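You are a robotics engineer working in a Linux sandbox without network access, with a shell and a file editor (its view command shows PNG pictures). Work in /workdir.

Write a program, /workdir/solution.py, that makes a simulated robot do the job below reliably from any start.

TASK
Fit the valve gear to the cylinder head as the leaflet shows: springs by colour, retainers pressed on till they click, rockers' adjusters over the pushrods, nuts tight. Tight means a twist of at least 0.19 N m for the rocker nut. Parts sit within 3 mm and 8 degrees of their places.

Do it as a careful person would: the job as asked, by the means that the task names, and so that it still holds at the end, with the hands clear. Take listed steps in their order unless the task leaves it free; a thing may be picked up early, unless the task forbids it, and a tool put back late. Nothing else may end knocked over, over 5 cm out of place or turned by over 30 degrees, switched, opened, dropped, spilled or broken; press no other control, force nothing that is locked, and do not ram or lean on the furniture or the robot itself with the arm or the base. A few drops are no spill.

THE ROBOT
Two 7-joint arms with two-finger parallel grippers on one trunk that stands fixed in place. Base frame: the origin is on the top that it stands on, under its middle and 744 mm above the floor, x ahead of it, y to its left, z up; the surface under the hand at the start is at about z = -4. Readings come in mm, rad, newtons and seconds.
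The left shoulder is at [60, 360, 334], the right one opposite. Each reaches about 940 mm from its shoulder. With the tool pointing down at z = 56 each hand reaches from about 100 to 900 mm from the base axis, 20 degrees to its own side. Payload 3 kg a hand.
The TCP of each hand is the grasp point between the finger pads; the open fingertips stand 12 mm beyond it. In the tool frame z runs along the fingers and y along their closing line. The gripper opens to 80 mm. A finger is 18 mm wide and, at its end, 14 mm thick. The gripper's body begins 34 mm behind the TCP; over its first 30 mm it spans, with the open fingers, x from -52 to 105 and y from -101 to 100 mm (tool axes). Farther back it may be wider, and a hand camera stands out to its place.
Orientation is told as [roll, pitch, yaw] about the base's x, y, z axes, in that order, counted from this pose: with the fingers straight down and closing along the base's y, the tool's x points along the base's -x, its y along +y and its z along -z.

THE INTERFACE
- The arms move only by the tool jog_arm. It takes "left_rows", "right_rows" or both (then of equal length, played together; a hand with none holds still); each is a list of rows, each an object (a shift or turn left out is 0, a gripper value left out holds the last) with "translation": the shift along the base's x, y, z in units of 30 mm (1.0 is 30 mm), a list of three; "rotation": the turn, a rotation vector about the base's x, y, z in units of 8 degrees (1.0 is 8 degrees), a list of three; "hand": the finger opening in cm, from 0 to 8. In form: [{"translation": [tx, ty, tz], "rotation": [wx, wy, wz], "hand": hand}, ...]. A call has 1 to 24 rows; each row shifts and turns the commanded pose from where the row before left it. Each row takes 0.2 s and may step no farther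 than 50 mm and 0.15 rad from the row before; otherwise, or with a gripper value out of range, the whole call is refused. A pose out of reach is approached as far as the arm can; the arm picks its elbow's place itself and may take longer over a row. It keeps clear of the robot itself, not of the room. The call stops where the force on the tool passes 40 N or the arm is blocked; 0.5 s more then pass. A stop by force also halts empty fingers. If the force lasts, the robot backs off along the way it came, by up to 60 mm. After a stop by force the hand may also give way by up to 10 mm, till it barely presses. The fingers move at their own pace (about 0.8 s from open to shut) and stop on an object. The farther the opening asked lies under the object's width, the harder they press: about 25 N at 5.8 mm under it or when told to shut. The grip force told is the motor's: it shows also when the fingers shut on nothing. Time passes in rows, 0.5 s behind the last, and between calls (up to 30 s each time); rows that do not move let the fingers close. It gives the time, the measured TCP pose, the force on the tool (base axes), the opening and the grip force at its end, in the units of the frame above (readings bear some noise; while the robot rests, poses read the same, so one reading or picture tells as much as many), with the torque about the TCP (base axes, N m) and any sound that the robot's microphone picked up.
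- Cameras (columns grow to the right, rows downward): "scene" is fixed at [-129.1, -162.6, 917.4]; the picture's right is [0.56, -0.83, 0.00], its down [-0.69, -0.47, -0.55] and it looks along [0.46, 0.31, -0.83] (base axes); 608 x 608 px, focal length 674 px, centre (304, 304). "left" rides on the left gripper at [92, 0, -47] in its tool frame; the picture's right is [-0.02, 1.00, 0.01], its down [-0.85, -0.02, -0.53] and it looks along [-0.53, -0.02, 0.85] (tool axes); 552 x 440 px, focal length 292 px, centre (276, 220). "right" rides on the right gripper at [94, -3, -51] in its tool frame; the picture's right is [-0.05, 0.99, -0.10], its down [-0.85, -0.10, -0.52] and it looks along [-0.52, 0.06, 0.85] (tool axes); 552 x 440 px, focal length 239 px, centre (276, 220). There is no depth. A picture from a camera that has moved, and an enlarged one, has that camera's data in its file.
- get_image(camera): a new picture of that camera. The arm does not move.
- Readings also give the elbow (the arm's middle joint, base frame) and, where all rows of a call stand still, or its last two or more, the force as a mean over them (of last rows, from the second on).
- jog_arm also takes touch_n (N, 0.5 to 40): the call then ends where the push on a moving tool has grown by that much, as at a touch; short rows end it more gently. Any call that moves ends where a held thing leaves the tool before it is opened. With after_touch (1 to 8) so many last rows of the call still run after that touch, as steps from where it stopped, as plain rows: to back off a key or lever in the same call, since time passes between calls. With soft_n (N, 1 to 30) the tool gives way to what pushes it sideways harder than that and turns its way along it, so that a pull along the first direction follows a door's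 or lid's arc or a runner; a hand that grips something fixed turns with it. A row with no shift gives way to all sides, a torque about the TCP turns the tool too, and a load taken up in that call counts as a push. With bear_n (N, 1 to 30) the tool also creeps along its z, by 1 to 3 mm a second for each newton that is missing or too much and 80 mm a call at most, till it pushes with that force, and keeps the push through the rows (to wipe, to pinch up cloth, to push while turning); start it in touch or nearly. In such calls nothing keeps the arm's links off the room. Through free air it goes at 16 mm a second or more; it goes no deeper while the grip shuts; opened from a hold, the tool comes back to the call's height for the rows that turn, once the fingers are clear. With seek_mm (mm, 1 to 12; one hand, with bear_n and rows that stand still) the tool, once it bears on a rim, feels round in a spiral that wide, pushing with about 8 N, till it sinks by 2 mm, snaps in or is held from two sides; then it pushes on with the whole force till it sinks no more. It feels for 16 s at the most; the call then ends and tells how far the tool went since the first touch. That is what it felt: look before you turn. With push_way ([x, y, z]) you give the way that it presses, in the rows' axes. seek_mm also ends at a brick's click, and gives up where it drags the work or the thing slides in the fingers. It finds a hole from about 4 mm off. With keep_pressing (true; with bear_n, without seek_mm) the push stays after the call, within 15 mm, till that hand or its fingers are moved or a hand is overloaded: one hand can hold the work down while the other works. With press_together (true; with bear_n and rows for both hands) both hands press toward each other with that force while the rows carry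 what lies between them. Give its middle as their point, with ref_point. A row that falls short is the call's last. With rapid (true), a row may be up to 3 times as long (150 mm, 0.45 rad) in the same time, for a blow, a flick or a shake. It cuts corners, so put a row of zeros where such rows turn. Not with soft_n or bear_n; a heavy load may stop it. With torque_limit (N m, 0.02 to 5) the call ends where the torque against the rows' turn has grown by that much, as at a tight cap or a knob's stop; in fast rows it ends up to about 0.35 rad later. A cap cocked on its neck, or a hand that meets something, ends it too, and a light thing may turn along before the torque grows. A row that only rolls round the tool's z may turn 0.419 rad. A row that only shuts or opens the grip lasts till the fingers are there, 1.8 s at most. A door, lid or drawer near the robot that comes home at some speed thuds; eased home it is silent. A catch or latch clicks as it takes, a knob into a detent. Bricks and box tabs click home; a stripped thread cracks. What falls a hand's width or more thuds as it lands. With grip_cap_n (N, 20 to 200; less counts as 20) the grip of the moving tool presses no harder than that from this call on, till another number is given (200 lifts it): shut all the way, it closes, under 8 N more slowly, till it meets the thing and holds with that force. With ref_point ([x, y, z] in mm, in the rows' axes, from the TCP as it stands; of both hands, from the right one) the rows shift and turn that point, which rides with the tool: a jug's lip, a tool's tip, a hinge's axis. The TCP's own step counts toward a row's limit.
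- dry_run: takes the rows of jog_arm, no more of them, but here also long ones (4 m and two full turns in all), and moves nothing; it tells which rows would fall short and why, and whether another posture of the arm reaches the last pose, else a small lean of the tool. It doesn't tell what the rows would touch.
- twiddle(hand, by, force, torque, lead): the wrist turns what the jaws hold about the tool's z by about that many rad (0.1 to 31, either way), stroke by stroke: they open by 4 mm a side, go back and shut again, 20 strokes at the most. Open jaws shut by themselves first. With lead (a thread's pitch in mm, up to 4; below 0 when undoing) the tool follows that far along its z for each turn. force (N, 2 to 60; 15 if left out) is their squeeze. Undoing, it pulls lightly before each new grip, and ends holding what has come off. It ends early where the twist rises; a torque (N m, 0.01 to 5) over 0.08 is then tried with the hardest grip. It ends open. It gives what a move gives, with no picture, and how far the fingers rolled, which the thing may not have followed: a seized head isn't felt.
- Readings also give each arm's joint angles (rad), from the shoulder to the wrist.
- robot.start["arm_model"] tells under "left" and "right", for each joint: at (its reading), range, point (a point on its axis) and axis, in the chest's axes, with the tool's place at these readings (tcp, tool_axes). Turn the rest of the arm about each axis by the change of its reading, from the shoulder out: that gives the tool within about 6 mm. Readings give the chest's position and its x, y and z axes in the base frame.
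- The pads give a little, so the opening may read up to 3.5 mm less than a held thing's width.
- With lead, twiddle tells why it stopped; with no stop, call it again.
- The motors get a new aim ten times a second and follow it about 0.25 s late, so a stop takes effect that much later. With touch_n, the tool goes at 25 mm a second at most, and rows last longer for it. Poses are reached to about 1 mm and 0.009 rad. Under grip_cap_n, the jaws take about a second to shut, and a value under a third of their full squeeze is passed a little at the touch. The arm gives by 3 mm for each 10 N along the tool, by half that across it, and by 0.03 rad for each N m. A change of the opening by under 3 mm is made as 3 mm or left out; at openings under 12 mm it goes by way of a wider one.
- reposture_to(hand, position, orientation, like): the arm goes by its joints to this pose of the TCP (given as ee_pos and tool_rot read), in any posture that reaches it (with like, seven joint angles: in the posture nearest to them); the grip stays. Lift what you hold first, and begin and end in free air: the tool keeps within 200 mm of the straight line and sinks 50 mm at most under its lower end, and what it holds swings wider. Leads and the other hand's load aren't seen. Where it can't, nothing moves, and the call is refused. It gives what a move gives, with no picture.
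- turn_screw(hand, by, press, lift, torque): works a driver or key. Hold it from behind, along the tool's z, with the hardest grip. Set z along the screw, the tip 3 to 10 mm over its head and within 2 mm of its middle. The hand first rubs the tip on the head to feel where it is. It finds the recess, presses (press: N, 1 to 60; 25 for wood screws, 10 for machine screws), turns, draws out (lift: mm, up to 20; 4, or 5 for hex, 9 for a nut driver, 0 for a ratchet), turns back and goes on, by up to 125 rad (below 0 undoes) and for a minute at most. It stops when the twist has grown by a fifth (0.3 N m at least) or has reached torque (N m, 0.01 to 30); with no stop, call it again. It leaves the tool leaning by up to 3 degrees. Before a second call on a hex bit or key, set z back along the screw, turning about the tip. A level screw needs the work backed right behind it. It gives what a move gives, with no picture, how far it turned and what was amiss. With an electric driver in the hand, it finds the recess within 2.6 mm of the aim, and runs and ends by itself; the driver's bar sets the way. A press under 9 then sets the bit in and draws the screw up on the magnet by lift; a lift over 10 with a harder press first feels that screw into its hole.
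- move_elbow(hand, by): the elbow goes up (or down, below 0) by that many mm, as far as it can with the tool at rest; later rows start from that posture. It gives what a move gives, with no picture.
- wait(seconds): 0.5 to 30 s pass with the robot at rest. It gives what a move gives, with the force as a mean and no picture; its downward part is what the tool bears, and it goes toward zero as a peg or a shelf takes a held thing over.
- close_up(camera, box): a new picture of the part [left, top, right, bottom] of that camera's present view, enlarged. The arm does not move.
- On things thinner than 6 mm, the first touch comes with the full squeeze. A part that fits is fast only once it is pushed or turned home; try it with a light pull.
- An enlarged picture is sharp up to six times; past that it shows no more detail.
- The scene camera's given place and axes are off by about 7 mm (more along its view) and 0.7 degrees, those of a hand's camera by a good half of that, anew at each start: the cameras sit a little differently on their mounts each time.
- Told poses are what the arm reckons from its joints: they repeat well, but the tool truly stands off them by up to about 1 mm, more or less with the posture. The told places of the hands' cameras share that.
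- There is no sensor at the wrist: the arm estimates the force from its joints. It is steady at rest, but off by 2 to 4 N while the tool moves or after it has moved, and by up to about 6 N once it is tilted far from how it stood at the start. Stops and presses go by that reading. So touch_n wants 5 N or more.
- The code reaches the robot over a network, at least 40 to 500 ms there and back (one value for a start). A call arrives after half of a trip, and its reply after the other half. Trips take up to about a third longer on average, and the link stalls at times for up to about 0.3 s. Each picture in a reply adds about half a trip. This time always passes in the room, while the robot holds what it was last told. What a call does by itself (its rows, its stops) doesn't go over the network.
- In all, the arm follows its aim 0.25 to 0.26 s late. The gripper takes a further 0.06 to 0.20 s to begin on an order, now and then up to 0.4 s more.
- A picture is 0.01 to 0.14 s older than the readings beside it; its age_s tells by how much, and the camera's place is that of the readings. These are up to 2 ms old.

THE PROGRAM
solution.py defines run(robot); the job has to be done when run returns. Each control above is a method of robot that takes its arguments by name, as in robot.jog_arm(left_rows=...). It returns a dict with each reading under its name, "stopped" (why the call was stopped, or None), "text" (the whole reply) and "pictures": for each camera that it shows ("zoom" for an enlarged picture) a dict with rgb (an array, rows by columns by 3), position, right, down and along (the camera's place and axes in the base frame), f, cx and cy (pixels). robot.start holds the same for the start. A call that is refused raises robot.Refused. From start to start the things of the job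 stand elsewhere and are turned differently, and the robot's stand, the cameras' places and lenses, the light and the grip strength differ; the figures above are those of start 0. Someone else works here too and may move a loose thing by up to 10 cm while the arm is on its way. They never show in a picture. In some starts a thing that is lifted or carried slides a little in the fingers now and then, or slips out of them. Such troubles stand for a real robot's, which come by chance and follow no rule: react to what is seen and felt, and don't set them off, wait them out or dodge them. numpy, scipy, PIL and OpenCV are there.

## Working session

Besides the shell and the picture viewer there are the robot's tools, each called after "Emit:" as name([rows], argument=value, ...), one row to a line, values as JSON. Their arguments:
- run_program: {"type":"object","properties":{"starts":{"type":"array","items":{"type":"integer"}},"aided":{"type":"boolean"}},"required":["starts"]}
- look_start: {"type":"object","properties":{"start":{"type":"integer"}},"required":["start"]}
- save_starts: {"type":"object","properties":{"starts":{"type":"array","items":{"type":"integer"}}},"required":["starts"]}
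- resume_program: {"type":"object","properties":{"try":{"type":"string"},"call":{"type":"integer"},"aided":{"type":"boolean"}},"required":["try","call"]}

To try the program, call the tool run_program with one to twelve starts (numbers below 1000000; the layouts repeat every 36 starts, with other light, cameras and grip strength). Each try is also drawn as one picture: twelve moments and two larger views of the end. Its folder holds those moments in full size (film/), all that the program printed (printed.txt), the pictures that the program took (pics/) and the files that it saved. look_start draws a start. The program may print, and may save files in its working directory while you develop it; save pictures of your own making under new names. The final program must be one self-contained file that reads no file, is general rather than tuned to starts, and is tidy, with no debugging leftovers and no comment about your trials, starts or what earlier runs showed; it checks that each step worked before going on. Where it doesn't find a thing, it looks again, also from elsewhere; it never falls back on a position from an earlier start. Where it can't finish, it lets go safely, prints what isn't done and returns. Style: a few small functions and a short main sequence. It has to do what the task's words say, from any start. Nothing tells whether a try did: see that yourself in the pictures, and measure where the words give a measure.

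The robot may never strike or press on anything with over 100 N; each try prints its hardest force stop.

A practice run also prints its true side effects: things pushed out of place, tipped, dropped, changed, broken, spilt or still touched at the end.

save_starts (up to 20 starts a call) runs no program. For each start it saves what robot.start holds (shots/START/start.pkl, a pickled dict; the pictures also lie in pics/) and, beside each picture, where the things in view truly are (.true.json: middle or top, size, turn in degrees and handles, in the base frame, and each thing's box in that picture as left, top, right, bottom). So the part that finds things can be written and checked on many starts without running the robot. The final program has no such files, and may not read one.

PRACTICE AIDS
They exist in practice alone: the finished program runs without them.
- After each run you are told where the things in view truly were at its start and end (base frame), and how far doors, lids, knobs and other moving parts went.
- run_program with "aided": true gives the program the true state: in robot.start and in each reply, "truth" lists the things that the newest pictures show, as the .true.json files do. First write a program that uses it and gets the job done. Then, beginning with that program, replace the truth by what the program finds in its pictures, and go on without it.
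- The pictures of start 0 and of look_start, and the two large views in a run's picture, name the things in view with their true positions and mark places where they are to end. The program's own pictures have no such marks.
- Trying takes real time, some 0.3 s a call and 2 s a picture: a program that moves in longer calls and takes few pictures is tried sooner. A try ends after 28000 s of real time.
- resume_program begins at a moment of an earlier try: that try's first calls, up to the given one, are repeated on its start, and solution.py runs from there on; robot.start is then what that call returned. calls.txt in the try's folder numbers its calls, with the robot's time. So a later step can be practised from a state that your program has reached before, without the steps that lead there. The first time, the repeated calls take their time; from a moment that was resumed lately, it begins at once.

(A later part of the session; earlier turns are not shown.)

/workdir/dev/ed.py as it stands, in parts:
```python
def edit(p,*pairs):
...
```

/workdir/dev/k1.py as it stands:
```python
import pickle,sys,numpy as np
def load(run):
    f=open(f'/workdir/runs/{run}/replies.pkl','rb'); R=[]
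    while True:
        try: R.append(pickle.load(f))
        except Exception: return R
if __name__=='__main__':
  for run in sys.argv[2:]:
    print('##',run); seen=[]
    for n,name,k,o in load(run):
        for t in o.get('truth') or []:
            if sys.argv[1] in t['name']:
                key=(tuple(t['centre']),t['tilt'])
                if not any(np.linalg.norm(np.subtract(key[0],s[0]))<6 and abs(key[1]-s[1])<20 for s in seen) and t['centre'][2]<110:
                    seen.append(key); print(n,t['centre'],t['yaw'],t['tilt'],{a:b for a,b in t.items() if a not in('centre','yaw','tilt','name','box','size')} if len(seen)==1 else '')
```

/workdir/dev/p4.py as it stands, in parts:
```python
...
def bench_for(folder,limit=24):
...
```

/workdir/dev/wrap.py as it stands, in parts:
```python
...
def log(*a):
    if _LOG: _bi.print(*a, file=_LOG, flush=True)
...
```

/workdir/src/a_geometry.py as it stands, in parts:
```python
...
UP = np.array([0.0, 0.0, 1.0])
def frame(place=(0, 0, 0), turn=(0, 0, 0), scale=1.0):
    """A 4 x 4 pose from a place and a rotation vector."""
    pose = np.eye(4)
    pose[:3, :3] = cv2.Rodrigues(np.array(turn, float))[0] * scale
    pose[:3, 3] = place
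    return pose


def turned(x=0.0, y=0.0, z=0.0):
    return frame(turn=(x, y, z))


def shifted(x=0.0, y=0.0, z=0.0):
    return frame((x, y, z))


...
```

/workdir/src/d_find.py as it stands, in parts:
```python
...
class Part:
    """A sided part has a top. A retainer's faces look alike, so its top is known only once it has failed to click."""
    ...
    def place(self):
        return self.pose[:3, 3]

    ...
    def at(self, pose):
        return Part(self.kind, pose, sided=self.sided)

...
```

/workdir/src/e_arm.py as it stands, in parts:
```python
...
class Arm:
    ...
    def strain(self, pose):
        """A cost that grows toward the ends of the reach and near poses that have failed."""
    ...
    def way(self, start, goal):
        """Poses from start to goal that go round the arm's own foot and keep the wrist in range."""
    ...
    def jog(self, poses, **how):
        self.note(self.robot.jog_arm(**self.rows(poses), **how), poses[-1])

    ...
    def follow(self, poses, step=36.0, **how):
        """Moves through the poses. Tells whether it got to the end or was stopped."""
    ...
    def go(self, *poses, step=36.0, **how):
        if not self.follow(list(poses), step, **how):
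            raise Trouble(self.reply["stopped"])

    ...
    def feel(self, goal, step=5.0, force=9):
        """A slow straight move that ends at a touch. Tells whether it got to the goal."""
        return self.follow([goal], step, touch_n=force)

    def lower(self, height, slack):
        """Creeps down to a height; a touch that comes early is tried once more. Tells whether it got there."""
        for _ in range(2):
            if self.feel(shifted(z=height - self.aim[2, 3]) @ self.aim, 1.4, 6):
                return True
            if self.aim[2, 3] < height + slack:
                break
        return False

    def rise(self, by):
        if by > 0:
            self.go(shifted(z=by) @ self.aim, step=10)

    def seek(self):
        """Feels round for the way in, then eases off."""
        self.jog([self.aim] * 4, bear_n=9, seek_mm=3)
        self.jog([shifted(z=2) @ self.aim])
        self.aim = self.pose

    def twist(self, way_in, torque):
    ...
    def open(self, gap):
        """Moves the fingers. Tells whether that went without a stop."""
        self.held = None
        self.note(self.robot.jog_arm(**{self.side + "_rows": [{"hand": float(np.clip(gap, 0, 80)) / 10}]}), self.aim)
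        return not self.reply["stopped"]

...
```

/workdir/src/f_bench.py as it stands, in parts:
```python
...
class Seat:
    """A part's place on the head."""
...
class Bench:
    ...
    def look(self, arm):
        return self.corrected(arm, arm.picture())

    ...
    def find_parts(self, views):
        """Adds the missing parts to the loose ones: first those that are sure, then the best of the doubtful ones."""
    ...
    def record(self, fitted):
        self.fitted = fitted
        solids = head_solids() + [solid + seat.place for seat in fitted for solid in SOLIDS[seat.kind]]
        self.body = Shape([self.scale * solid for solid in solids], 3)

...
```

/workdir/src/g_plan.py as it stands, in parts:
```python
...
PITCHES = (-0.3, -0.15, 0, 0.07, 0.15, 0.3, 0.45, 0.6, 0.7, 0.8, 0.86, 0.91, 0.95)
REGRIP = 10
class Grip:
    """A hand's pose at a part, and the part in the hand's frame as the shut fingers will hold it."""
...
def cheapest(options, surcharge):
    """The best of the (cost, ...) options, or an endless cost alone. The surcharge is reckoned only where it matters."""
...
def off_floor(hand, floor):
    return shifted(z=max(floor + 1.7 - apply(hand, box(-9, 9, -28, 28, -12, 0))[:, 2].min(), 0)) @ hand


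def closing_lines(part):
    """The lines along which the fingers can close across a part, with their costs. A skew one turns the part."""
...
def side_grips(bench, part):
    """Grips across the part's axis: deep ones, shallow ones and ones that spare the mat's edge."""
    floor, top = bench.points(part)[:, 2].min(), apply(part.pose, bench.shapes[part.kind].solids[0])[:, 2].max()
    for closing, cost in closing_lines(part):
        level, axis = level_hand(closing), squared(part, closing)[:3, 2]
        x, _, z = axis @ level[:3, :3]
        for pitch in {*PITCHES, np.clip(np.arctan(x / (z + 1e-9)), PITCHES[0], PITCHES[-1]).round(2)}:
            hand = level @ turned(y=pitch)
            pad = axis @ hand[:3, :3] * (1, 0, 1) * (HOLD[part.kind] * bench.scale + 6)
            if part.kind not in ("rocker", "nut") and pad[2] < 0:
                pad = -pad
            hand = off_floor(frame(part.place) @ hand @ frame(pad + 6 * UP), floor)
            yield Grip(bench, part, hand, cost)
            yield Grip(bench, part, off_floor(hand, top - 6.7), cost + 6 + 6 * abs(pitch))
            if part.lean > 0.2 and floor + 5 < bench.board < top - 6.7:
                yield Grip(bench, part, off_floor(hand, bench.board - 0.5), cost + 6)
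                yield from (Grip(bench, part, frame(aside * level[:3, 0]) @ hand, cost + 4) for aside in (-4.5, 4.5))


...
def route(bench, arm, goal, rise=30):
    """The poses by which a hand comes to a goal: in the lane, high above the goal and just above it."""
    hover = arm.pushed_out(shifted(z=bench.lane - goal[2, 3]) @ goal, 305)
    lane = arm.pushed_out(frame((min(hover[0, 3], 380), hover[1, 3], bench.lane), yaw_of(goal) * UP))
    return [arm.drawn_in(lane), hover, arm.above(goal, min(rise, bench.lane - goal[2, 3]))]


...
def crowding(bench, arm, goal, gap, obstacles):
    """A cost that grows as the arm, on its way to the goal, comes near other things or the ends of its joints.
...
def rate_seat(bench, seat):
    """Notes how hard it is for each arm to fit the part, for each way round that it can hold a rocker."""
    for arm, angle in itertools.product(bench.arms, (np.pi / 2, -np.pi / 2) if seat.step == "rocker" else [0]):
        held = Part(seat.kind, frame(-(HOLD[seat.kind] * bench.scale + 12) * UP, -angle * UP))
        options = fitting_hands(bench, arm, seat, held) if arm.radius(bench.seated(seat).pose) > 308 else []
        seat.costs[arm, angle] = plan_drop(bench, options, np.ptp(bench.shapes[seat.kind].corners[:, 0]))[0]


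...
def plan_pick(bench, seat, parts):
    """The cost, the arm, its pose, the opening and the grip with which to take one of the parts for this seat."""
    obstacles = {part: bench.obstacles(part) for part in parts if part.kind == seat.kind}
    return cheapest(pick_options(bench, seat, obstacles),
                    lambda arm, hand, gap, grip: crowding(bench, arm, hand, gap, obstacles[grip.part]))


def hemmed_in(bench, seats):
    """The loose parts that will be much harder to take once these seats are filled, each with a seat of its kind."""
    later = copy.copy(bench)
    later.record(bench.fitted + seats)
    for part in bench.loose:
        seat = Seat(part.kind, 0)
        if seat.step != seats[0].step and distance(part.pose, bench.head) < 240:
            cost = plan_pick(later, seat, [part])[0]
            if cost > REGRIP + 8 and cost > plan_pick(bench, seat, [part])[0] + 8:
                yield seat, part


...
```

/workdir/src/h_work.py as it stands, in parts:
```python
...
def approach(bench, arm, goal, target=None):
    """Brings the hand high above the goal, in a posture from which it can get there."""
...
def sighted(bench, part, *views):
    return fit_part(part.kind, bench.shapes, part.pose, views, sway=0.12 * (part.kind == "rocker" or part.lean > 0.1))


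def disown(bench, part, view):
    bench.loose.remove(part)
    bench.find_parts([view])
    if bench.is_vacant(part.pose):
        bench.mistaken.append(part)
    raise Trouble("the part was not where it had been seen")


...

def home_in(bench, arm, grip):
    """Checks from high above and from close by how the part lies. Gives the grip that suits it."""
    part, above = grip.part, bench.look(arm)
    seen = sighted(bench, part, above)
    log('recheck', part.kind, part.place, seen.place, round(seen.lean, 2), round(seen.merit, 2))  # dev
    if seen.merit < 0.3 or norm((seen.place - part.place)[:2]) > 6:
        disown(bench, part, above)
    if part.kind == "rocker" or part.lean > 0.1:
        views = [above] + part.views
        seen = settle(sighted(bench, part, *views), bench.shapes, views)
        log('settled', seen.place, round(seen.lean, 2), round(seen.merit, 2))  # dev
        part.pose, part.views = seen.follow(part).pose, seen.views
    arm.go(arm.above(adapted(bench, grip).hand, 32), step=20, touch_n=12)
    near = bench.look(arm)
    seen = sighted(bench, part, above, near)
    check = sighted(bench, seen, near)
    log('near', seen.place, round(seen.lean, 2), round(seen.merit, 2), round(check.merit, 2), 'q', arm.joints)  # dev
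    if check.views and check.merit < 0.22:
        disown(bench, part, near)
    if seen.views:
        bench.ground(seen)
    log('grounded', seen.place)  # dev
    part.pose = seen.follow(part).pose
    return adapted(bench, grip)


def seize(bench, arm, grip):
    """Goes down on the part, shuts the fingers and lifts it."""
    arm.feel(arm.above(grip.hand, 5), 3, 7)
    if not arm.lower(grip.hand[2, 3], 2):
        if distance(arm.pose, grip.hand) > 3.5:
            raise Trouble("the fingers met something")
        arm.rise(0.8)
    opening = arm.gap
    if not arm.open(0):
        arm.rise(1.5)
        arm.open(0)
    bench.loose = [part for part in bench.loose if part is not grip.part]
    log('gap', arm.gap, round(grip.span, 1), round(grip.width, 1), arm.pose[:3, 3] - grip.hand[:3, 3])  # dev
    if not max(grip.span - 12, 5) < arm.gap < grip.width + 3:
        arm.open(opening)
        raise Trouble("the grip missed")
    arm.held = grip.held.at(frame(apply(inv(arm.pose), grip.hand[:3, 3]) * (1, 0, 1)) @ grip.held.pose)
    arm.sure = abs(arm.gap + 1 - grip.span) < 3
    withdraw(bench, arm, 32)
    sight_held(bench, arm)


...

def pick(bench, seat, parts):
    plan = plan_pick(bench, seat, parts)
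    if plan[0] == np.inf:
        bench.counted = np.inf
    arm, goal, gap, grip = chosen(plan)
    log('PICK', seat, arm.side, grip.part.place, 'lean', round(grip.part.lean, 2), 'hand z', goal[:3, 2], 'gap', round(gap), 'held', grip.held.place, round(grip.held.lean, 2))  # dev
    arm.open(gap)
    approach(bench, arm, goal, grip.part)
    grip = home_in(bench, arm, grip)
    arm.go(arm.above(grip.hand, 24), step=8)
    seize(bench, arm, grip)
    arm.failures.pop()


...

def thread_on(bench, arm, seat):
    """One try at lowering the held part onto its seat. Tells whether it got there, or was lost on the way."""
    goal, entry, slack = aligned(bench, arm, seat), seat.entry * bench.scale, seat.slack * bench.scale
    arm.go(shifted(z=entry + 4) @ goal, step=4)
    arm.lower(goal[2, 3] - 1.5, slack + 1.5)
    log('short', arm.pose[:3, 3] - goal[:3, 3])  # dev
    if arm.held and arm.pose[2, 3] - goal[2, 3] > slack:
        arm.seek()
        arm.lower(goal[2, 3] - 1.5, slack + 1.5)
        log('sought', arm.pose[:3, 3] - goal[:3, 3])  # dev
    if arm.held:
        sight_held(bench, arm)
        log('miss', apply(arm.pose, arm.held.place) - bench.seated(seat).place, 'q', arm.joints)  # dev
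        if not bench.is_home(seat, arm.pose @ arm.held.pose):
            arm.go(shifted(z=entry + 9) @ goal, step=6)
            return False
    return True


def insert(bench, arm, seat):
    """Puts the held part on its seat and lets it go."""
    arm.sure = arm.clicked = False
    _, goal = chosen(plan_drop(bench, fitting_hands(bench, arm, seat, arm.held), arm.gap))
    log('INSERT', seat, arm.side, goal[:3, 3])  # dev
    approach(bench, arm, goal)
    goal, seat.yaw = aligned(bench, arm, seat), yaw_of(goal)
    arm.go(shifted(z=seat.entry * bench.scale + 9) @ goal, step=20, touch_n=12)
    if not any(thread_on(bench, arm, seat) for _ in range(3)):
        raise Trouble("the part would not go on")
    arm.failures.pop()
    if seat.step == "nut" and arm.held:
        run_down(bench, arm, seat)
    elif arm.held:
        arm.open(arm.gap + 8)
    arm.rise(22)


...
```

```bash
cd /workdir; for d in runs/0[234]*; do grep -a 'passed its limit' $d/log.txt 2>/dev/null | sed -E 's/stops so far.*limit at/ =>/; s/\(the readings.*//; s/t=[0-9.]* //' | cut -c1-170 | sed "s|^|${d#runs/}|"; done | awk '{n=$(NF-1); if (n>44) print}' | tail -40; echo; for r in 044_start49:1932 044_start63:543 042_start64:524 042_start64:1013 041_start38:1553; do f=runs/${r%:*}/log.txt; n=${r#*:}; echo "## $r"; sed -n "$((n-3)),$((n+3))p" $f | sed -E 's/stopped in row ([0-9]*).*/STOP \1/; s/t=[0-9.]* //; s/the right tool went//' | cut -c1-150; done
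```

```text
034_start48  #909 jog l {'bear_n': np.float64(24.15396271638865)} [331.6, 137.4, 138.3] [0.0, 0.002, -0.276] F[0.2, -0.9, 0.0] Tz-0.02 g13.3/0.1  => 46 N 
034_start48  #914 jog l {'bear_n': np.float64(24.15396271638865)} [330.8, 137.9, 138.4] [0.0, 0.002, -0.246] F[0.3, -0.1, -0.3] Tz-0.1 g13.3/0.1  => 64 N 
034_start48  #919 jog l {'bear_n': np.float64(24.15396271638865)} [331.1, 137.7, 138.5] [0.0, 0.003, -0.232] F[-0.2, 0.0, -0.4] Tz-0.12 g13.3/0.0  => 47 N 
034_start48  #924 jog l {'bear_n': np.float64(27.604528818729886)} [331.1, 137.0, 138.5] [0.002, 0.004, -0.113] F[-1.3, 1.5, 5.1] Tz-0.07 g13.3/0.0  => 47 N 
034_start48  #929 jog l {'bear_n': np.float64(27.604528818729886)} [331.9, 137.4, 138.6] [0.0, 0.002, -0.339] F[-4.7, 3.1, 13.5] Tz-0.03 g13.3/0.1  => 65 N 
034_start48  #934 jog l {'bear_n': np.float64(27.604528818729886)} [331.2, 138.0, 138.6] [0.0, 0.002, -0.068] F[0.1, -1.5, -0.9] Tz-0.08 g13.3/0.0  => 48 N 
034_start48  #953 jog l {'bear_n': np.float64(24.15396271638865)} [331.0, 138.2, 138.4] [0.0, 0.002, -0.056] F[0.4, -0.2, 0.3] Tz-0.14 g13.0/0.0  => 52 N 
034_start48  #963 jog l {'bear_n': np.float64(24.15396271638865)} [330.8, 138.4, 138.5] [0.0, 0.002, -0.067] F[0.0, -0.4, 0.9] Tz-0.01 g13.0/0.1  => 51 N 
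034_start48  #968 jog l {'bear_n': np.float64(24.15396271638865)} [330.6, 138.1, 138.5] [0.0, 0.002, -0.218] F[-1.1, -1.5, -0.4] Tz-0.12 g13.0/0.1  => 49 N 
034_start48  #1006 jog l {'bear_n': np.float64(24.15396271638865)} [331.6, 137.2, 138.4] [0.0, 0.002, -0.277] F[1.7, -2.3, 0.7] Tz-0.08 g13.0/0.1  => 49 N 
034_start48  #1016 jog l {'bear_n': np.float64(24.15396271638865)} [331.6, 137.3, 138.2] [0.0, 0.002, -0.063] F[-6.6, 4.8, 16.9] Tz-0.1 g13.0/0.0  => 48 N 
034_start48  #1020 jog l {'bear_n': np.float64(27.604528818729886)} [331.3, 138.6, 138.5] [0.0, 0.002, -0.028] F[-0.9, -0.2, 0.5] Tz-0.01 g13.0/0.1  => 54 N 
034_start48  #1021 jog l {'bear_n': np.float64(27.604528818729886)} [331.5, 138.4, 138.7] [0.0, 0.002, -0.04] F[-0.9, -0.6, -0.9] Tz-0.03 g13.0/0.0  => 46 N 
034_start48  #1031 jog l {'bear_n': np.float64(27.604528818729886)} [331.2, 138.2, 138.4] [0.0, 0.0, -0.06] F[-2.2, 1.1, 4.8] Tz0.02 g13.0/0.1  => 52 N 
034_start48  #1049 jog l {'bear_n': np.float64(24.15396271638865)} [331.6, 138.3, 138.5] [0.0, 0.0, -0.028] F[-0.6, 0.5, 3.4] Tz0.0 g13.3/0.2  => 58 N 
034_start48  #1050 jog l {'bear_n': np.float64(24.15396271638865)} [331.7, 137.2, 138.6] [0.002, 0.002, -0.132] F[0.6, 0.2, 0.7] Tz-0.03 g13.3/0.1  => 45 N 
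034_start48  #1054 jog l {'bear_n': np.float64(24.15396271638865)} [331.3, 138.6, 138.4] [0.002, 0.002, -0.024] F[-1.0, -0.9, 0.1] Tz-0.12 g13.3/0.1  => 63 N 
034_start48  #1060 jog l {'bear_n': np.float64(24.15396271638865)} [332.3, 137.8, 138.5] [-0.001, 0.003, -0.206] F[1.3, 0.4, 1.2] Tz-0.08 g13.3/0.1  => 62 N 
034_start48  #1245 jog l {'bear_n': np.float64(24.15396271638865)} [330.6, 31.0, 138.4] [0.002, 0.004, -0.262] F[-2.3, 0.2, 4.9] Tz0.03 g13.2/0.0  => 46 N 
034_start69  #676 jog r {'touch_n': 7} [223.1, -380.8, 17.3] [-0.009, 0.698, 0.92] F[1.0, 1.7, 0.7] Tz0.02 g35.1/0.0  => 58 N 
034_start69  #1180 jog r {'touch_n': 7} [223.5, -380.6, 17.6] [0.001, 0.698, 0.92] F[2.1, 2.2, 3.3] Tz-0.09 g35.1/0.2  => 51 N 
035_start46  #760 jog l {'torque_limit': 0.22} [262.9, 112.1, 147.9] [0.0, 0.0, 0.531] F[-1.0, -1.9, 0.5] Tz0.06 g13.0/0.1  => 49 N 
035_start49  #677 jog l {'torque_limit': 0.22} [270.9, 68.3, 140.0] [0.002, 0.002, 0.218] F[1.5, 1.2, 0.9] Tz-0.14 g13.1/0.0  => 47 N 
035_start69  #560 jog r  [306.6, -133.1, 139.4] [0.002, 0.0, 2.395] F[-0.9, 1.5, 1.4] Tz-0.03 g12.6/0.0  => 50 N 
038_start50  #835 jog r {'touch_n': 35} [253.8, 71.3, 109.5] [0.0, -0.002, 0.075] F[1.1, -1.1, 1.1] Tz0.08 g12.5/0.0  => 58 N 
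038_start50  #845 jog r {'touch_n': 32} [253.9, 71.2, 109.5] [-0.004, 0.004, 0.066] F[0.8, -2.1, 3.9] Tz0.12 g12.5/0.0  => 54 N 
038_start50  #856 jog r {'touch_n': 32} [253.3, 71.7, 109.4] [-0.002, -0.002, 0.072] F[0.9, -1.9, 2.6] Tz0.17 g12.5/0.0  => 59 N 
038_start50  #857 jog r {'touch_n': 35} [253.5, 72.5, 109.5] [-0.003, -0.002, 0.071] F[0.7, -2.8, 2.5] Tz0.16 g12.5/0.0  => 58 N 
038_start50  #922 jog r {'touch_n': 32} [253.9, 72.1, 109.5] [0.0, 0.005, 0.072] F[0.6, -1.5, 2.9] Tz0.07 g12.5/0.2  => 56 N 
038_start50  #934 jog r {'touch_n': 35} [254.1, 72.7, 109.5] [0.002, -0.002, 0.07] F[0.0, -3.6, 4.0] Tz0.14 g12.5/0.3  => 50 N 
038_start50  #945 jog r {'touch_n': 35} [254.1, 73.3, 109.5] [-0.004, 0.0, 0.07] F[-1.1, -1.9, 5.2] Tz0.05 g12.5/0.0  => 56 N 
038_start50  #977 jog r {'touch_n': 32} [254.9, 73.4, 109.4] [0.0, -0.001, 0.068] F[-0.7, -1.8, 0.8] Tz0.1 g12.5/0.0  => 48 N 
038_start50  #999 jog r {'touch_n': 32} [255.4, 73.3, 109.5] [-0.002, 0.005, 0.068] F[0.7, -2.5, 3.1] Tz0.1 g12.5/0.0  => 46 N 
038_start50  #1010 jog r {'touch_n': 32} [255.3, 73.7, 109.2] [-0.002, 0.005, 0.068] F[-0.4, -2.3, 2.4] Tz0.04 g12.5/0.0  => 48 N 
038_start50  #1032 jog r {'touch_n': 32} [254.5, 73.4, 109.4] [-0.002, -0.002, 0.068] F[0.6, -3.1, 1.8] Tz0.03 g12.5/0.0  => 56 N 
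038_start50  #1053 jog r {'touch_n': 27} [254.9, 73.7, 109.5] [0.005, 0.0, 0.068] F[1.0, -0.6, 1.5] Tz0.04 g12.5/0.0  => 46 N 
038_start50  #1054 jog r {'touch_n': 32} [255.1, 74.6, 109.6] [0.0, -0.002, 0.067] F[0.0, 0.0, 0.8] Tz0.1 g12.5/0.4  => 52 N 
038_start50  #1077 jog r {'touch_n': 35} [255.1, 74.1, 109.8] [0.003, -0.005, 0.066] F[1.5, -1.5, 0.9] Tz-0.1 g12.5/0.1  => 56 N 
044_start39  #924 jog l {'torque_limit': 0.25581818181818183} [260.7, 103.4, 142.8] [0.002, 0.003, 0.204] F[0.8, -1.5, 1.0] Tz0.01 g17.0/0.0  => 59 N 
044_start65  #674 jog r {'bear_n': 9, 'seek_mm': 3} [308.8, -69.4, 104.8] [0.002, 0.0, 1.836] F[0.5, -1.2, -0.7] Tz-0.08 g19.1/27.2 the right tool went since the first touch: [-1.2,

## 044_start49:1932
  #1164 jog r {'touch_n': 6} [235.1, 220.4, 140.6] [0.0, -0.011, -2.393] F[0.3, -0.9, 0.2] Tz-0.3 g23.7/44.0 STOP 7
  #1165 jog r {'touch_n': 6} [235.0, 220.3, 140.1] [0.0, -0.011, -2.393] F[0.3, -0.9, -0.6] Tz-0.17 g23.7/44.2 STOP 4
short [-0.56 -0.24  9.69]
  #1166 jog r {'bear_n': 9, 'seek_mm': 3} [235.1, 219.7, 136.4] [-0.002, -0.011, -2.393] F[0.4, 0.0, 0.6] Tz-0.03 g23.7/44.1  since the first touch: [
  #1167 jog r  [235.1, 219.9, 138.4] [-0.002, -0.011, -2.393] F[0.6, -0.7, 0.0] Tz-0.18 g23.7/43.8
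  #1168 jog r {'touch_n': 6} [235.3, 219.9, 136.4] [-0.002, -0.011, -2.393] F[0.2, -0.6, 0.5] Tz-0.26 g23.7/43.5 STOP 5
sought [-0.26 -0.64  5.99]
## 044_start63:543
  #319 jog l {'touch_n': 6} [276.3, -111.0, 117.0] [-0.002, 0.006, -0.174] F[0.7, 1.0, -0.2] Tz0.12 g25.8/38.9 STOP 7
  #320 jog l {'touch_n': 6} [275.9, -110.8, 112.0] [-0.002, 0.006, -0.174] F[-0.9, 0.0, 0.5] Tz0.11 g25.9/38.9 STOP 5
short [-0.68  0.14  5.99]
  #321 jog l {'bear_n': 9, 'seek_mm': 3} [275.2, -110.9, 108.1] [-0.004, 0.0, -0.168] F[-0.4, 0.8, 0.1] Tz0.23 g25.8/38.8 the left tool went since the
  #322 jog l  [275.1, -111.1, 109.7] [-0.004, 0.0, -0.168] F[-1.1, 0.4, 1.3] Tz0.2 g25.9/38.6
  #323 jog l {'touch_n': 6} [275.6, -111.4, 108.0] [-0.004, 0.0, -0.168] F[-0.2, 1.2, 1.7] Tz0.21 g25.8/39.5 STOP 4
sought [-0.98 -0.46  1.99]
## 042_start64:524
  #308 jog r {'touch_n': 6} [282.9, -0.7, 106.2] [0.004, 0.018, 3.107] F[1.0, 0.8, -1.0] Tz0.31 g22.4/32.1 STOP 6
  #309 jog r {'touch_n': 6} [283.1, -1.1, 99.6] [0.004, 0.018, 3.107] F[1.6, 1.5, -0.8] Tz0.13 g22.4/32.2 STOP 7
short [0.53 0.12 4.02]
  #310 jog r {'bear_n': 9, 'seek_mm': 3} [284.0, -1.3, 97.6] [0.0, 0.014, 3.115] F[-2.3, 0.2, 2.9] Tz0.2 g22.4/32.1  since the first touch: [0.8, -0.2
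  #311 jog r  [284.0, -1.2, 99.3] [0.0, 0.014, 3.115] F[-0.2, 1.3, -1.7] Tz0.18 g22.4/32.2
  #312 jog r {'touch_n': 6} [284.4, -1.3, 97.9] [0.0, 0.014, 3.115] F[-0.3, -1.5, -0.6] Tz0.19 g22.4/32.6 STOP 4
sought [ 1.83 -0.08  2.32]
## 042_start64:1013
  #589 jog r {'touch_n': 6} [265.8, -56.4, 126.7] [0.002, -0.01, -2.917] F[-0.2, -0.2, -0.3] Tz0.03 g18.8/32.4 STOP 12
  #590 jog r {'touch_n': 6} [265.9, -56.6, 120.1] [0.002, -0.01, -2.918] F[-0.5, 0.9, -2.1] Tz-0.03 g18.8/32.3 STOP 8
short [-0.16 -0.34 11.56]
  #591 jog r {'bear_n': 9, 'seek_mm': 3} [265.6, -57.4, 107.1] [0.0, -0.005, -2.92] F[1.2, -0.1, -1.1] Tz0.12 g18.8/32.3  since the first touch: [-0.4
  #592 jog r  [265.5, -57.5, 108.7] [0.0, -0.005, -2.92] F[1.5, 0.3, -1.8] Tz0.06 g18.8/31.6
  #593 jog r {'touch_n': 6} [265.3, -57.5, 107.4] [0.0, -0.005, -2.92] F[2.1, -1.8, -3.0] Tz0.08 g18.8/31.6
sought [-0.76 -1.24 -1.14]
## 041_start38:1553
  #924 jog r {'touch_n': 6} [287.6, 214.0, 148.1] [-0.003, -0.012, -2.89] F[0.4, 0.9, 0.8] Tz0.01 g24.3/31.2 STOP 8
  #925 jog r {'touch_n': 6} [287.3, 213.9, 147.9] [-0.003, -0.012, -2.89] F[0.5, 1.3, -0.1] Tz-0.02 g24.3/30.8 STOP 4
short [-0.21 -0.07  9.86]
  #926 jog r {'bear_n': 9, 'seek_mm': 3} [286.4, 213.7, 144.8] [0.002, -0.005, -2.89] F[0.9, -0.3, 2.0] Tz-0.02 g24.3/31.2  since the first touch: [-0
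  #927 jog r  [286.5, 213.7, 147.0] [0.002, -0.005, -2.89] F[1.7, 0.7, -0.3] Tz-0.12 g24.3/31.0
  #928 jog r {'touch_n': 6} [286.6, 214.0, 144.7] [0.002, -0.005, -2.89] F[2.0, 2.3, -0.5] Tz-0.11 g24.3/30.8 STOP 6
sought [-0.91  0.03  6.66]
```

```bash
cd /workdir; awk '/===== blue spring 3/,0' runs/044_start46/log.txt | grep -av '^  #.*\(get_image\|rep \|dry\)\|^head\|^held\|^twist\|^NUT\|TRUE\|^found' | sed -E 's/stopped in row ([0-9]*).*/STOP \1/; s/t=[0-9.]* //' | grep -av '^  #' | cut -c1-150 | head -40; echo; awk '/===== retainer 4/,0' runs/044_start50/log.txt | grep -av '^  #.*\(get_image\|rep \)\|^head\|^twist\|^NUT' | sed -E 's/stopped in row ([0-9]*).*/STOP \1/; s/t=[0-9.]* //; s/F\[.*Tz[-0-9.]* //' | cut -c1-210 | head -100
```

```text
===== blue spring 3 call 212 t 450.6
ranked 31.3
PICK blue spring 3 left [291.08 383.59  25.32] lean 0.0 hand z [ 0.27 -0.11  0.96] gap 37 held [  3.63   0.   -17.72] 0.3
recheck blue spring [291.08 383.59  25.32] [291.29 383.54  26.41] 0.0 0.85
near [291.28 383.4   26.18] 0.0 0.77 0.75 q [ 0.6  -0.14 -0.75  3.03 -0.5   0.53 -0.06]
grounded [291.28 383.4   26.18]
gap 24.2 24.8 24.7 [ 0.19 -0.11 -0.18]
PRINT Trying again, as STOP 4
ranked inf
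PRINT Trying again, as no free way was found.
stock ['red spring', 'blue spring', 'blue spring', 'red spring'] 
   red spring [277.08 254.36  26.32] lean 0.00 merit 0.79 
   blue spring [312.2  354.55  19.65] lean 1.56 merit 0.63 
   nut [ 247.71 -130.54   17.59] lean 0.00 merit 0.79 
   nut [ 219.99 -190.03   17.65] lean 0.00 merit 0.75 
   nut [ 196.96 -113.49   17.88] lean 0.00 merit 0.76 
   rocker [ 291.98 -161.88   18.43] lean 0.03 merit 0.76 
   rocker [ 368.24 -162.99   17.82] lean 0.08 merit 0.77 
   rocker [ 323.45 -304.75    9.78] lean 0.14 merit 0.72 
   retainer [388.34 -60.33  12.21] lean 0.00 merit 0.66 
   retainer [172.47 389.84   9.55] lean 0.00 merit 0.64 
   retainer [117.61 491.18   0.35] lean 0.00 merit 0.75 
   rocker [149.7   -4.91   9.14] lean 1.55 merit 0.62 
   nut [ 228.39 -306.03   10.58] lean 1.56 merit 0.61 
   pushrod [384.49 236.76  47.84] lean 0.00 merit 0.58 
   pushrod [371.13 287.1   48.2 ] lean 0.00 merit 0.55 
   retainer [231.26 300.86  11.85] lean 0.00 merit 0.55 
   pushrod [357.74 338.06  47.38] lean 0.00 merit 0.52 
   pushrod [343.68 388.76  48.27] lean 0.00 merit 0.49
ranked inf
PRINT Trying again, as no free way was found.
stock ['red spring', 'blue spring', 'blue spring', 'red spring'] 
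   red spring [277.   254.24  25.43] lean 0.00 merit 0.84 
   nut [ 247.93 -130.62   17.66] lean 0.00 merit 0.74 
   nut [ 220.28 -190.     18.17] lean 0.00 merit 0.76 
   nut [ 197.06 -113.33   17.45] lean 0.00 merit 0.69 
   rocker [ 368.31 -162.3    17.74] lean 0.04 merit 0.75 
   rocker [ 292.14 -161.17   17.67] lean 0.03 merit 0.75 
   rocker [ 323.54 -304.27    8.95] lean 0.13 merit 0.72 
   retainer [387.49 -60.6   13.77] lean 0.00 merit 0.63 

===== retainer 4 call 492 t 955.9
  #493 jog r  [262.4, 119.7, 159.7] [0.004, 0.0, 0.073] g12.5/0.1
  #494 jog r  [282.0, -0.8, 202.7] [0.007, 0.0, 0.073] g12.5/0.0
ranked 37.6
PICK retainer 4 right [206.1  247.87  10.09] lean 0.78 hand z [0. 0. 1.] gap 36 held [  2.44   0.   -15.32] 0.75
  #495 jog r  [282.2, 0.0, 202.5] [0.002, 0.0, 0.073] g35.5/0.0
  #496 jog r  [254.9, 19.4, 203.2] [-0.005, -0.001, 0.225] g35.5/0.1
  #497 dry_run r every row is in reach
  #498 jog r  [203.8, 247.2, 203.2] [-0.009, 0.0, 0.232] g35.5/0.2
     TRUE ([283.0, 219.0, 93.0], -107.0, 0)
recheck retainer [206.1  247.87  10.09] [205.89 247.58  11.54] 0.76 0.74
settled [206.2  247.67  10.18] 0.77 0.71
  #500 jog r {'touch_n': 12} [204.0, 247.6, 58.1] [0.002, 0.0, 0.232] g35.5/0.2
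     TRUE ([283.0, 219.0, 93.0], -107.0, 0)
near [206.07 248.03  11.55] 0.78 0.68 0.7 q [ 1.04  0.67  0.3   1.91 -0.33  0.61  1.32]
grounded [206.07 248.03  11.55]
  #502 jog r  [203.9, 247.1, 55.0] [0.003, 0.0, 0.274] g35.5/0.0 right hand out of reach, approached as far as the arm can: row 2 (row 2: the arm would meet the robot's body; short by 4.0 mm and 0.052 rad)
PRINT Trying again, as the right arm fell short.
  #503 jog r  [203.9, 247.2, 104.1] [0.003, 0.0, 0.274] g35.5/0.1
  #504 jog r  [255.2, 18.8, 203.0] [0.005, 0.0, 0.272] g35.5/0.1
ranked 32.2
PICK retainer 4 right [206.07 248.03  11.55] lean 0.78 hand z [ 0.15 -0.    0.99] gap 36 held [  3.84   0.   -14.66] 0.93
  #505 jog r  [255.1, 19.2, 203.0] [0.003, 0.0, 0.274] g35.5/0.0
  #506 jog r  [254.9, 19.6, 203.1] [-0.003, -0.002, -0.005] g35.5/0.0
  #508 dry_run r every row is in reach
  #509 jog r  [204.5, 248.3, 202.9] [-0.002, 0.153, -0.002] g35.5/0.0
     TRUE ([283.0, 219.0, 93.0], -107.0, 0)
recheck retainer [206.07 248.03  11.55] [206.13 247.66  12.66] 0.76 0.79
settled [206.23 247.7   11.44] 0.78 0.76
  #511 jog r {'touch_n': 12} [205.0, 248.1, 72.8] [-0.002, 0.147, -0.101] g35.5/0.0 right hand out of reach, approached as far as the arm can: row 8 (row 8: the arm would meet the robot's body; short by 13.0 mm
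PRINT Trying again, as the right arm fell short.
  #512 jog r  [204.8, 247.7, 122.1] [-0.002, 0.147, -0.101] g35.5/0.2
  #513 jog r  [255.9, 19.1, 202.6] [0.005, 0.007, -0.103] g35.5/0.0
ranked 42.9
PICK retainer 4 right [206.23 247.7   11.44] lean 0.78 hand z [0. 0. 1.] gap 36 held [ -2.43  -0.   -13.97] 0.75
  #514 jog r  [255.6, 19.9, 202.7] [0.002, 0.007, -0.103] g35.5/0.1
  #515 jog r  [255.5, 20.0, 202.7] [0.002, 0.0, 2.99] g35.5/0.1
  #516 jog r  [255.6, 20.0, 202.7] [0.002, 0.0, -2.91] g35.5/0.1
  #517 dry_run r right hand would fall short: row 3 (row 3: the arm would meet the robot's body; short by 26.0 mm and 0.0 rad; no clear posture reaches the last pose f
PRINT Trying again, as the place was out of reach.
ranked 47.8
PICK retainer 4 right [206.23 247.7   11.44] lean 0.78 hand z [0. 0. 1.] gap 36 held [  2.43   0.   -13.97] 0.75
  #518 jog r  [255.6, 20.0, 202.7] [0.002, 0.0, -2.913] g35.5/0.0
  #519 jog r  [255.5, 19.8, 202.9] [0.0, -0.002, 0.359] g35.5/0.1
  #520 jog r  [255.3, 19.9, 202.9] [0.0, -0.002, 0.234] g35.5/0.0
  #522 dry_run r every row is in reach
  #523 jog r  [203.4, 247.4, 202.7] [-0.003, 0.0, 0.235] g35.5/0.0
     TRUE ([283.0, 219.0, 93.0], -107.0, 0)
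recheck retainer [206.23 247.7   11.44] [205.82 247.66  12.47] 0.78 0.79
settled [206.15 247.63  11.66] 0.77 0.77
  #525 jog r {'touch_n': 12} [203.7, 246.4, 57.3] [0.0, 0.0, 0.244] g35.5/0.0
     TRUE ([283.0, 219.0, 93.0], -107.0, 0)
near [205.7  247.84  12.75] 0.81 0.71 0.67 q [ 1.03  0.67  0.32  1.91 -0.34  0.62  1.32]
grounded [205.7  247.84  12.75]
  #527 jog r  [203.3, 247.9, 49.1] [0.0, 0.0, 0.253] g35.5/0.1
  #528 jog r {'touch_n': 7} [203.5, 247.5, 30.8] [0.0, 0.0, 0.253] g35.5/0.1
  #529 jog r {'touch_n': 6} [203.8, 247.5, 25.9] [0.0, 0.0, 0.253] g35.5/0.1
  #530 jog r  [203.9, 248.2, 27.0] [0.002, -0.002, 0.253] g21.5/33.9
gap 21.5 24.0 25.0 [0.63 0.98 1.59]
  #531 jog r  [202.6, 248.3, 39.8] [0.002, -0.002, 0.255] g0.0/26.8 STOP 2
  #532 jog r  [254.9, 19.2, 202.9] [0.002, -0.002, 0.253] g0.0/26.6
PRINT Trying again, as the part slipped out of the fingers.
found retainer [198.87 248.14   8.84] 0.75
ranked 96.9
PICK retainer 4 right [198.87 248.14   8.84] lean 0.0 hand z [0. 0. 1.] gap 30 held [ 0.    0.   -9.58] 0.0
  #534 jog r  [254.8, 19.6, 202.8] [0.0, 0.0, 0.253] g30.0/0.0
  #535 jog r  [251.6, 19.9, 204.1] [0.0, -0.002, 0.134] g30.0/0.0
  #537 dry_run r every row is in reach
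  #538 jog r  [199.1, 248.5, 202.2] [-0.003, 0.0, 0.136] g30.0/0.1
     TRUE ([283.0, 219.0, 93.0], -107.0, 0)
recheck retainer [198.87 248.14   8.84] [198.44 252.81   8.16] 0.0 0.78
  #540 jog r {'touch_n': 12} [199.3, 248.2, 50.8] [0.0, 0.0, 0.136] g30.0/0.1
     TRUE ([283.0, 219.0, 93.0], -107.0, 0)
near [198.98 252.9    6.08] 0.0 0.76 0.75 q [ 1.    0.69  0.35  1.9  -0.39  0.62  1.46]
grounded [198.98 252.9    6.08]
  #542 jog r  [199.1, 253.2, 39.8] [0.0, 0.0, 0.155] g30.0/0.1
  #543 jog r {'touch_n': 7} [199.6, 252.9, 22.9] [-0.002, -0.002, 0.153] g30.0/0.1
  #544 jog r {'touch_n': 6} [199.7, 253.3, 23.0] [-0.002, -0.002, 0.153] g30.0/0.1 STOP 3
  #545 jog r {'touch_n': 6} [199.3, 253.2, 23.0] [-0.002, 0.0, 0.153] g30.0/0.0 STOP 4
PRINT Trying again, as the fingers met something.
  #546 jog r  [199.4, 253.0, 72.6] [0.0, 0.0, 0.153] g30.0/0.0
  #547 jog r  [251.6, 22.6, 202.8] [0.005, 0.0, 0.154] g30.0/0.0
ranked 97.8
PICK retainer 4 right [198.98 252.9    6.08] lean 0.0 hand z [0.07 0.01 1.  ] gap 30 held [ 0.28  0.   -9.92] 0.07
  #548 jog r  [251.6, 22.9, 202.8] [0.004, 0.0, 0.154] g30.0/0.0
  #549 jog r  [251.6, 22.9, 202.8] [0.004, 0.0, 0.154] g30.0/0.1
  #552 dry_run r every row is in reach
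  #553 jog r  [198.9, 253.1, 202.9] [-0.002, 0.068, 0.155] g30.0/0.0
     TRUE ([283.0, 219.0, 93.0], -107.0, 0)
recheck retainer [198.98 252.9    6.08] [199.41 252.83   6.42] 0.0 0.76
  #555 jog r {'touch_n': 12} [199.4, 253.4, 48.2] [0.002, 0.068, 0.155] g30.0/0.0
     TRUE ([283.0, 219.0, 93.0], -107.0, 0)
near [199.64 253.06   5.19] 0.0 0.74 0.76 q [ 0.93  0.73  0.42  1.86 -0.36  0.65  1.39]
grounded [199.64 253.06   5.19]
  #557 jog r  [199.7, 253.2, 38.3] [0.0, 0.075, 0.161] g30.0/0.0
  #558 jog r {'touch_n': 7} [200.4, 254.1, 23.8] [0.0, 0.074, 0.161] g30.0/0.1 STOP 7
  #559 jog r {'touch_n': 6} [200.4, 254.0, 23.8] [-0.002, 0.074, 0.161] g30.0/0.0 STOP 3
  #560 jog r {'touch_n': 6} [200.5, 253.7, 23.8] [0.0, 0.074, 0.161] g30.0/0.0 STOP 4
PRINT Trying again, as the fingers met something.
  #561 jog r  [200.4, 253.4, 72.9] [0.0, 0.075, 0.161] g30.0/0.1
```

```bash
cd /workdir/dev; cat > k6.py <<'E'
from k1 import *
import glob
for d in sorted(glob.glob('/workdir/runs/0[34]*/replies.pkl')):
    run=d.split('/')[-2]
    if run[:3]<sys.argv[1]: continue
    R=[r for r in load(run) if 'left_ee_pos' in r[3]]; out=[]; n=0
    for s in ('left','right'):
        t0=None
        for (a,b) in zip(R,R[1:]):
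            o=b[3]; held=o[s+'_grasp_force']>10 and o[s+'_finger_gap']>5
            if held and t0 is None: t0=o['time_s']; p0=np.array(o[s+'_ee_pos']); c0=b[0]; n+=p0[2]<85
            if not held and t0 is not None:
                if o[s+'_finger_gap']<4: out.append(f"#{b[0]}+{b[0]-c0} {o['time_s']-t0:.0f}s d{np.linalg.norm((o[s+'_ee_pos']-p0)[:2]):.0f} z{o[s+'_ee_pos'][2]-p0[2]:.0f}")
                t0=None
    if out: print(run,n,'|',' | '.join(out))
E
python3 k6.py 033 | cut -c1-250
```

```text
034_start50 12 | #199+1 1s d1 z32
035_start46 16 | #165+2 3s d1 z195 | #882+20 28s d255 z139
035_start49 10 | #194+10 22s d285 z27
038_start46 14 | #278+2 3s d5 z162 | #96+1 2s d0 z32 | #112+2 3s d0 z152
038_start50 15 | #244+2 3s d5 z157 | #586+11 25s d508 z23 | #798+4 11s d353 z186
041_start36 36 | #100+2 3s d1 z151 | #835+1 2s d1 z32
041_start43 31 | #774+4 6s d77 z166 | #960+2 3s d1 z155
044_start46 5 | #229+2 3s d49 z126
044_start49 36 | #95+1 2s d1 z31 | #766+10 18s d537 z43 | #144+2 3s d10 z158 | #367+2 3s d0 z163 | #669+1 2s d0 z32 | #937+1 2s d0 z32
044_start50 13 | #141+4 8s d76 z155 | #531+1 1s d1 z13
```

```bash
cd /workdir/dev; export OMP_NUM_THREADS=1 OPENBLAS_NUM_THREADS=1; python3 - <<'E'
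from ed import edit
edit('e_arm.py',
('''        """Creeps down to a height; a touch that comes early is tried once more. Tells whether it got there."""
        for _ in range(2):
            if self.feel(shifted(z=height - self.aim[2, 3]) @ self.aim, 1.4, 6):
                return True
            if self.aim[2, 3] < height + slack:
                break
        return False
''','''        """Creeps down to a height, and on after an early touch that gives way. Tells whether it got there."""
        stop = np.inf
        while not self.feel(shifted(z=height - self.aim[2, 3]) @ self.aim, 1.4, 6):
            if not height + slack < self.aim[2, 3] < stop - 1.5:
                return False
            stop = self.aim[2, 3]
        return True
'''),
('''    def seek(self):
        """Feels round for the way in, then eases off."""
        self.jog([self.aim] * 4, bear_n=9, seek_mm=3)
        self.jog([shifted(z=2) @ self.aim])
        self.aim = self.pose
''','''    def wriggle(self, radius):
        """Feels for the way in on a slowly sinking spiral."""
        self.jog([frame(min(n / 6, 1) * radius * turned(z=0.8 * n)[:3, 0] - 0.2 * n * UP) @ self.aim for n in range(2, 20)], touch_n=14)
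        self.aim = self.pose
'''))
edit('g_plan.py',
('''    for closing, cost in closing_lines(part):
        level,''','''    by_edge = floor + 5 < bench.board and norm(bench.mat - part.place, axis=1).min() < 35
    for closing, cost in closing_lines(part):
        level,'''),
('''            if part.lean > 0.2 and floor + 5 < bench.board < top - 6.7:
                yield Grip(bench, part, off_floor(hand, bench.board - 0.5), cost + 6)
                yield from (Grip(bench, part, frame(aside * level[:3, 0]) @ hand, cost + 4) for aside in (-4.5, 4.5))
''','''            if by_edge:
                yield from (Grip(bench, part, frame(aside * level[:3, 0]) @ hand, cost + 4) for aside in (-4.5, 4.5))
            if by_edge and bench.board < top - 6.7:
                yield Grip(bench, part, off_floor(hand, bench.board - 0.5), cost + 6)
'''),
('''def hemmed_in(bench, seats):''','''def drag_options(bench, seat, part, obstacles):
    """The (cost, arm, pose, shift, part) options for shut fingertips that rest on a part and draw it into the open."""
    others, points = copy.copy(bench), bench.points(part)
    others.loose = [other for other in bench.loose if other is not part]
    top = np.r_[part.place[:2], points[norm((points - part.place)[:, :2], axis=1) < 12, 2].max()]
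    for shift in (30 * turned(z=angle)[:3, 0] for angle in np.arange(10) * np.pi / 5):
        room = [obstacles.query(points + share * shift)[0].min() for share in np.linspace(0, 1, 7)]
        if min(room[1:]) > min(room[0], 5):
            after = min(plan_pick(others, seat, [part.at(frame(shift) @ part.pose)])[0], 150 - room[-1])
            for arm, yaw, pitch, lead in itertools.product(bench.arms, np.arange(24) * np.pi / 12, PITCHES[::2], (0, 0.2)):
                hand = frame(top + lead * shift, yaw * UP) @ turned(y=pitch) @ shifted(x=-9 * np.sign(pitch), z=12)
                yield after + 5 * abs(pitch) + 10 * lead + arm.strain(hand), arm, hand, frame(shift), part


def plan_drag(bench, seat, parts):
    obstacles = {part: bench.obstacles(part) for part in parts if part.kind == seat.kind}
    return cheapest((option for part in obstacles for option in drag_options(bench, seat, part, obstacles[part])),
                    lambda arm, hand, shift, part: max(crowding(bench, arm, pose, 0, obstacles[part]) for pose in (hand, shift @ hand)))


def hemmed_in(bench, seats):'''))
edit('h_work.py',
('''def home_in(bench, arm, grip):
    """Checks from high above and from close by how the part lies. Gives the grip that suits it."""
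    part, above = grip.part, bench.look(arm)
    seen = sighted(bench, part, above)
    log('recheck', part.kind, part.place, seen.place, round(seen.lean, 2), round(seen.merit, 2))  # dev
    if seen.merit < 0.3 or norm((seen.place - part.place)[:2]) > 6:
        disown(bench, part, above)
''','''def check_part(bench, arm, part):
    """Makes sure that the part is still there. Gives the view."""
    view = bench.look(arm)
    seen = sighted(bench, part, view)
    log('recheck', part.kind, part.place, seen.place, round(seen.lean, 2), round(seen.merit, 2))  # dev
    if seen.merit < 0.3 or norm((seen.place - part.place)[:2]) > 6:
        disown(bench, part, view)
    return view


def home_in(bench, arm, grip):
    """Checks from high above and from close by how the part lies. Gives the grip that suits it."""
    part, above = grip.part, check_part(bench, arm, grip.part)
'''),
("arm.feel(arm.above(grip.hand, 5), 3, 7)","arm.feel(arm.above(grip.hand, 5), 2, 7)"),
('''def pick(bench, seat, parts):
    plan = plan_pick(bench, seat, parts)
''','''def drag(bench, arm, goal, shift, part):
    """Draws a part out of a tight spot with the shut fingertips, and looks where it has come to lie."""
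    log('DRAG', part.kind, arm.side, part.place, 'by', shift[:3, 3], 'hand', goal[:3, 3], goal[:3, 2])  # dev
    arm.open(0)
    approach(bench, arm, goal, part)
    check_part(bench, arm, part)
    arm.go(arm.above(goal, 15), step=20, touch_n=12)
    arm.lower(goal[2, 3] - 5, 9)
    pressed = shifted(z=-1.5) @ arm.aim
    arm.follow([pressed, shift @ pressed], 2, touch_n=15)
    bench.loose.remove(part)
    arm.rise(25)
    arm.go(route(bench, arm, arm.aim)[1])
    bench.find_parts([bench.look(arm)])


def pick(bench, seat, parts):
    """Takes the part that is easiest to get. Where all are hard to get, one is drawn into the open instead."""
    plan = plan_pick(bench, seat, parts)
    if plan[0] > 6 * REGRIP:
        cost, *way = plan_drag(bench, seat, parts)
        log('drag?', round(plan[0], 1), round(cost, 1))  # dev
        if cost + REGRIP < plan[0]:
            return drag(bench, *way)
'''),
('''def thread_on(bench, arm, seat):''','''def thread_on(bench, arm, seat, play):'''),
("        arm.seek()\n","        arm.wriggle(play)\n"),
("thread_on(bench, arm, seat) for _ in range(3))","thread_on(bench, arm, seat, play) for play in (1, 1.7, 2.4))"))
E
cd ..; python3 dev/mk.py; sed -n 1,60p src/d_find.py
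cat > dev/g5.py <<'E'
# g5.py run state kind x y z lean yaw : drag plan
from g1 import *
np.set_printoptions(precision=2,suppress=True,linewidth=200)
def state(run,st):
    b,_,T=bench_for(run,0); d=pickle.load(open(f"runs/{run}/state_{st}.pkl","rb")); vars(b).update(d); b.loose=[Part(*p) for p in d['loose']]; b.active=b.arms[0]; b.record([Seat(f[0],f[2]) for f in d['fitted']]); return b
for run,st,kind,pose in (('044_start46','spring3','blue spring',frame((312.2,354.5,19.7),(0,1.56,0))),('044_start50','retainer4','retainer',frame((199,253,5.5))),('042_start47','retainer1','retainer',frame((209,272,15.3)))):
    b=state(run,st); T=Part(kind,pose,.7); b.loose=[p for p in b.loose if p.kind!=kind]+[T]; seat=Seat(kind,int(st[-1])-1); rate_seat(b,seat)
    t0=time.time(); pl=plan_pick(b,seat,b.loose); print(run,'pick',pl[0],len(pl)>1 and (pl[2][:3,3],pl[3]),time.time()-t0)
    pl=plan_drag(b,seat,b.loose); print('  drag',pl[0],len(pl)>1 and (pl[1].side,pl[2][:3,3],pl[2][:3,2],pl[2][:3,1],pl[3][:3,3]),time.time()-t0)
E
python3 dev/g5.py
```

```text
LINT name nut_yaw
LINT global grind_tight nut_yaw
LINT global tighten nut_yaw
# ---------------------------------------------------------------- finding loose parts

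class Part:
    """A sided part has a top. A retainer's faces look alike, so its top is known only once it has failed to click."""

    def __init__(self, kind, pose, merit=0.0, views=(), sided=False):
        self.kind, self.pose, self.merit, self.views = kind, pose, merit, list(views)
        self.sided = sided or kind in ("rocker", "nut")

    @property
    def place(self):
        return self.pose[:3, 3]

    @property
    def lean(self):
        """How far the part is from standing the way it is fitted."""
        return np.arccos(np.clip(self.pose[2, 2] if self.sided else abs(self.pose[2, 2]), -1, 1))

    def at(self, pose):
        return Part(self.kind, pose, sided=self.sided)

    def follow(self, earlier):
        """Takes over from an earlier sighting what the pictures can't show."""
        if self.kind == earlier.kind == "retainer":
            self.pose = self.pose @ turned(x=np.pi * (self.pose[:3, 2] @ earlier.pose[:3, 2] < 0))
            self.sided = earlier.sided
        return self


def peaks(score, count, floor=0.0):
    rows, cols = np.nonzero((score >= cv2.dilate(score, np.ones((9, 9)))) & (score > floor))
    return np.c_[cols, rows][np.argsort(-score[rows, cols])[:count]]


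def spots(image, size):
    return cv2.GaussianBlur(image, (0, 0), size) - cv2.GaussianBlur(image, (0, 0), 2 * size)


def silhouette(view, shape, pose, margin=0):
    """A mask of the shape as the view has it, and the pixel of the mask's corner."""
    corners = [view.pixels(apply(pose, solid)) for solid in shape.solids]
    low, high = (np.clip(f(np.vstack(corners), axis=0), -200, 800).astype(int) for f in (np.min, np.max))
    mask = np.zeros((high - low + 2 * margin + 2)[::-1], np.uint8)
    for pixels in corners:
        cv2.fillConvexPoly(mask, cv2.convexHull(np.int32((pixels - low + margin) * 8)), 1, shift=3)
    return mask, low - margin


def attitudes(kind):
    """The ways in which a loose part can lie."""
    lying = turned(x=np.pi / 2)
    if kind == "rocker":
        return [turned(z=a) @ turned(y=roll) for a in np.arange(16) * np.pi / 16 for roll in (0, np.pi / 2)]
    return [np.eye(4)] + [turned(z=a) @ lying for a in np.arange(16) * np.pi / (8 if kind == "nut" else 16)]


def covering_poses(view, like, shape, poses):
    """Each pose shifted to where the shape best covers a patch of colour, and the contrast there."""
    padded = cv2.copyMakeBorder(like, 300, 500, 300, 400, cv2.BORDER_CONSTANT, value=0.3)
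    for pose in poses:
044_start46 pick 28.846416893922214 (array([298.15, 354.5 ,  25.3 ]), np.float64(36.81340100072248)) 0.16095232963562012
  drag 51.282662238887646 ('right', array([310.35, 348.79,  44.21]), array([0., 0., 1.]), array([-0.26,  0.97,  0.  ]), array([ -9.27, -28.53,   0.  ])) 5.409160852432251
044_start50 pick 27.104057616936224 (array([195.44, 252.44,  16.03]), np.float64(35.69373293620038)) 8.203577756881714
  drag 177.7418905368047 ('right', array([199.  , 253.  ,  21.88]), array([0., 0., 1.]), array([-0.97, -0.26,  0.  ]), array([-24.27, -17.63,   0.  ])) 49.44207835197449
042_start47 pick 32.58325318335761 (array([208.63, 272.2 ,  27.71]), np.float64(38.22454293231223)) 4.010126829147339
  drag 33.04424407001985 ('right', array([210.85, 277.71,  32.13]), array([0., 0., 1.]), array([-0.5 , -0.87,  0.  ]), array([ 9.27, 28.53,  0.  ])) 38.62487721443176
```

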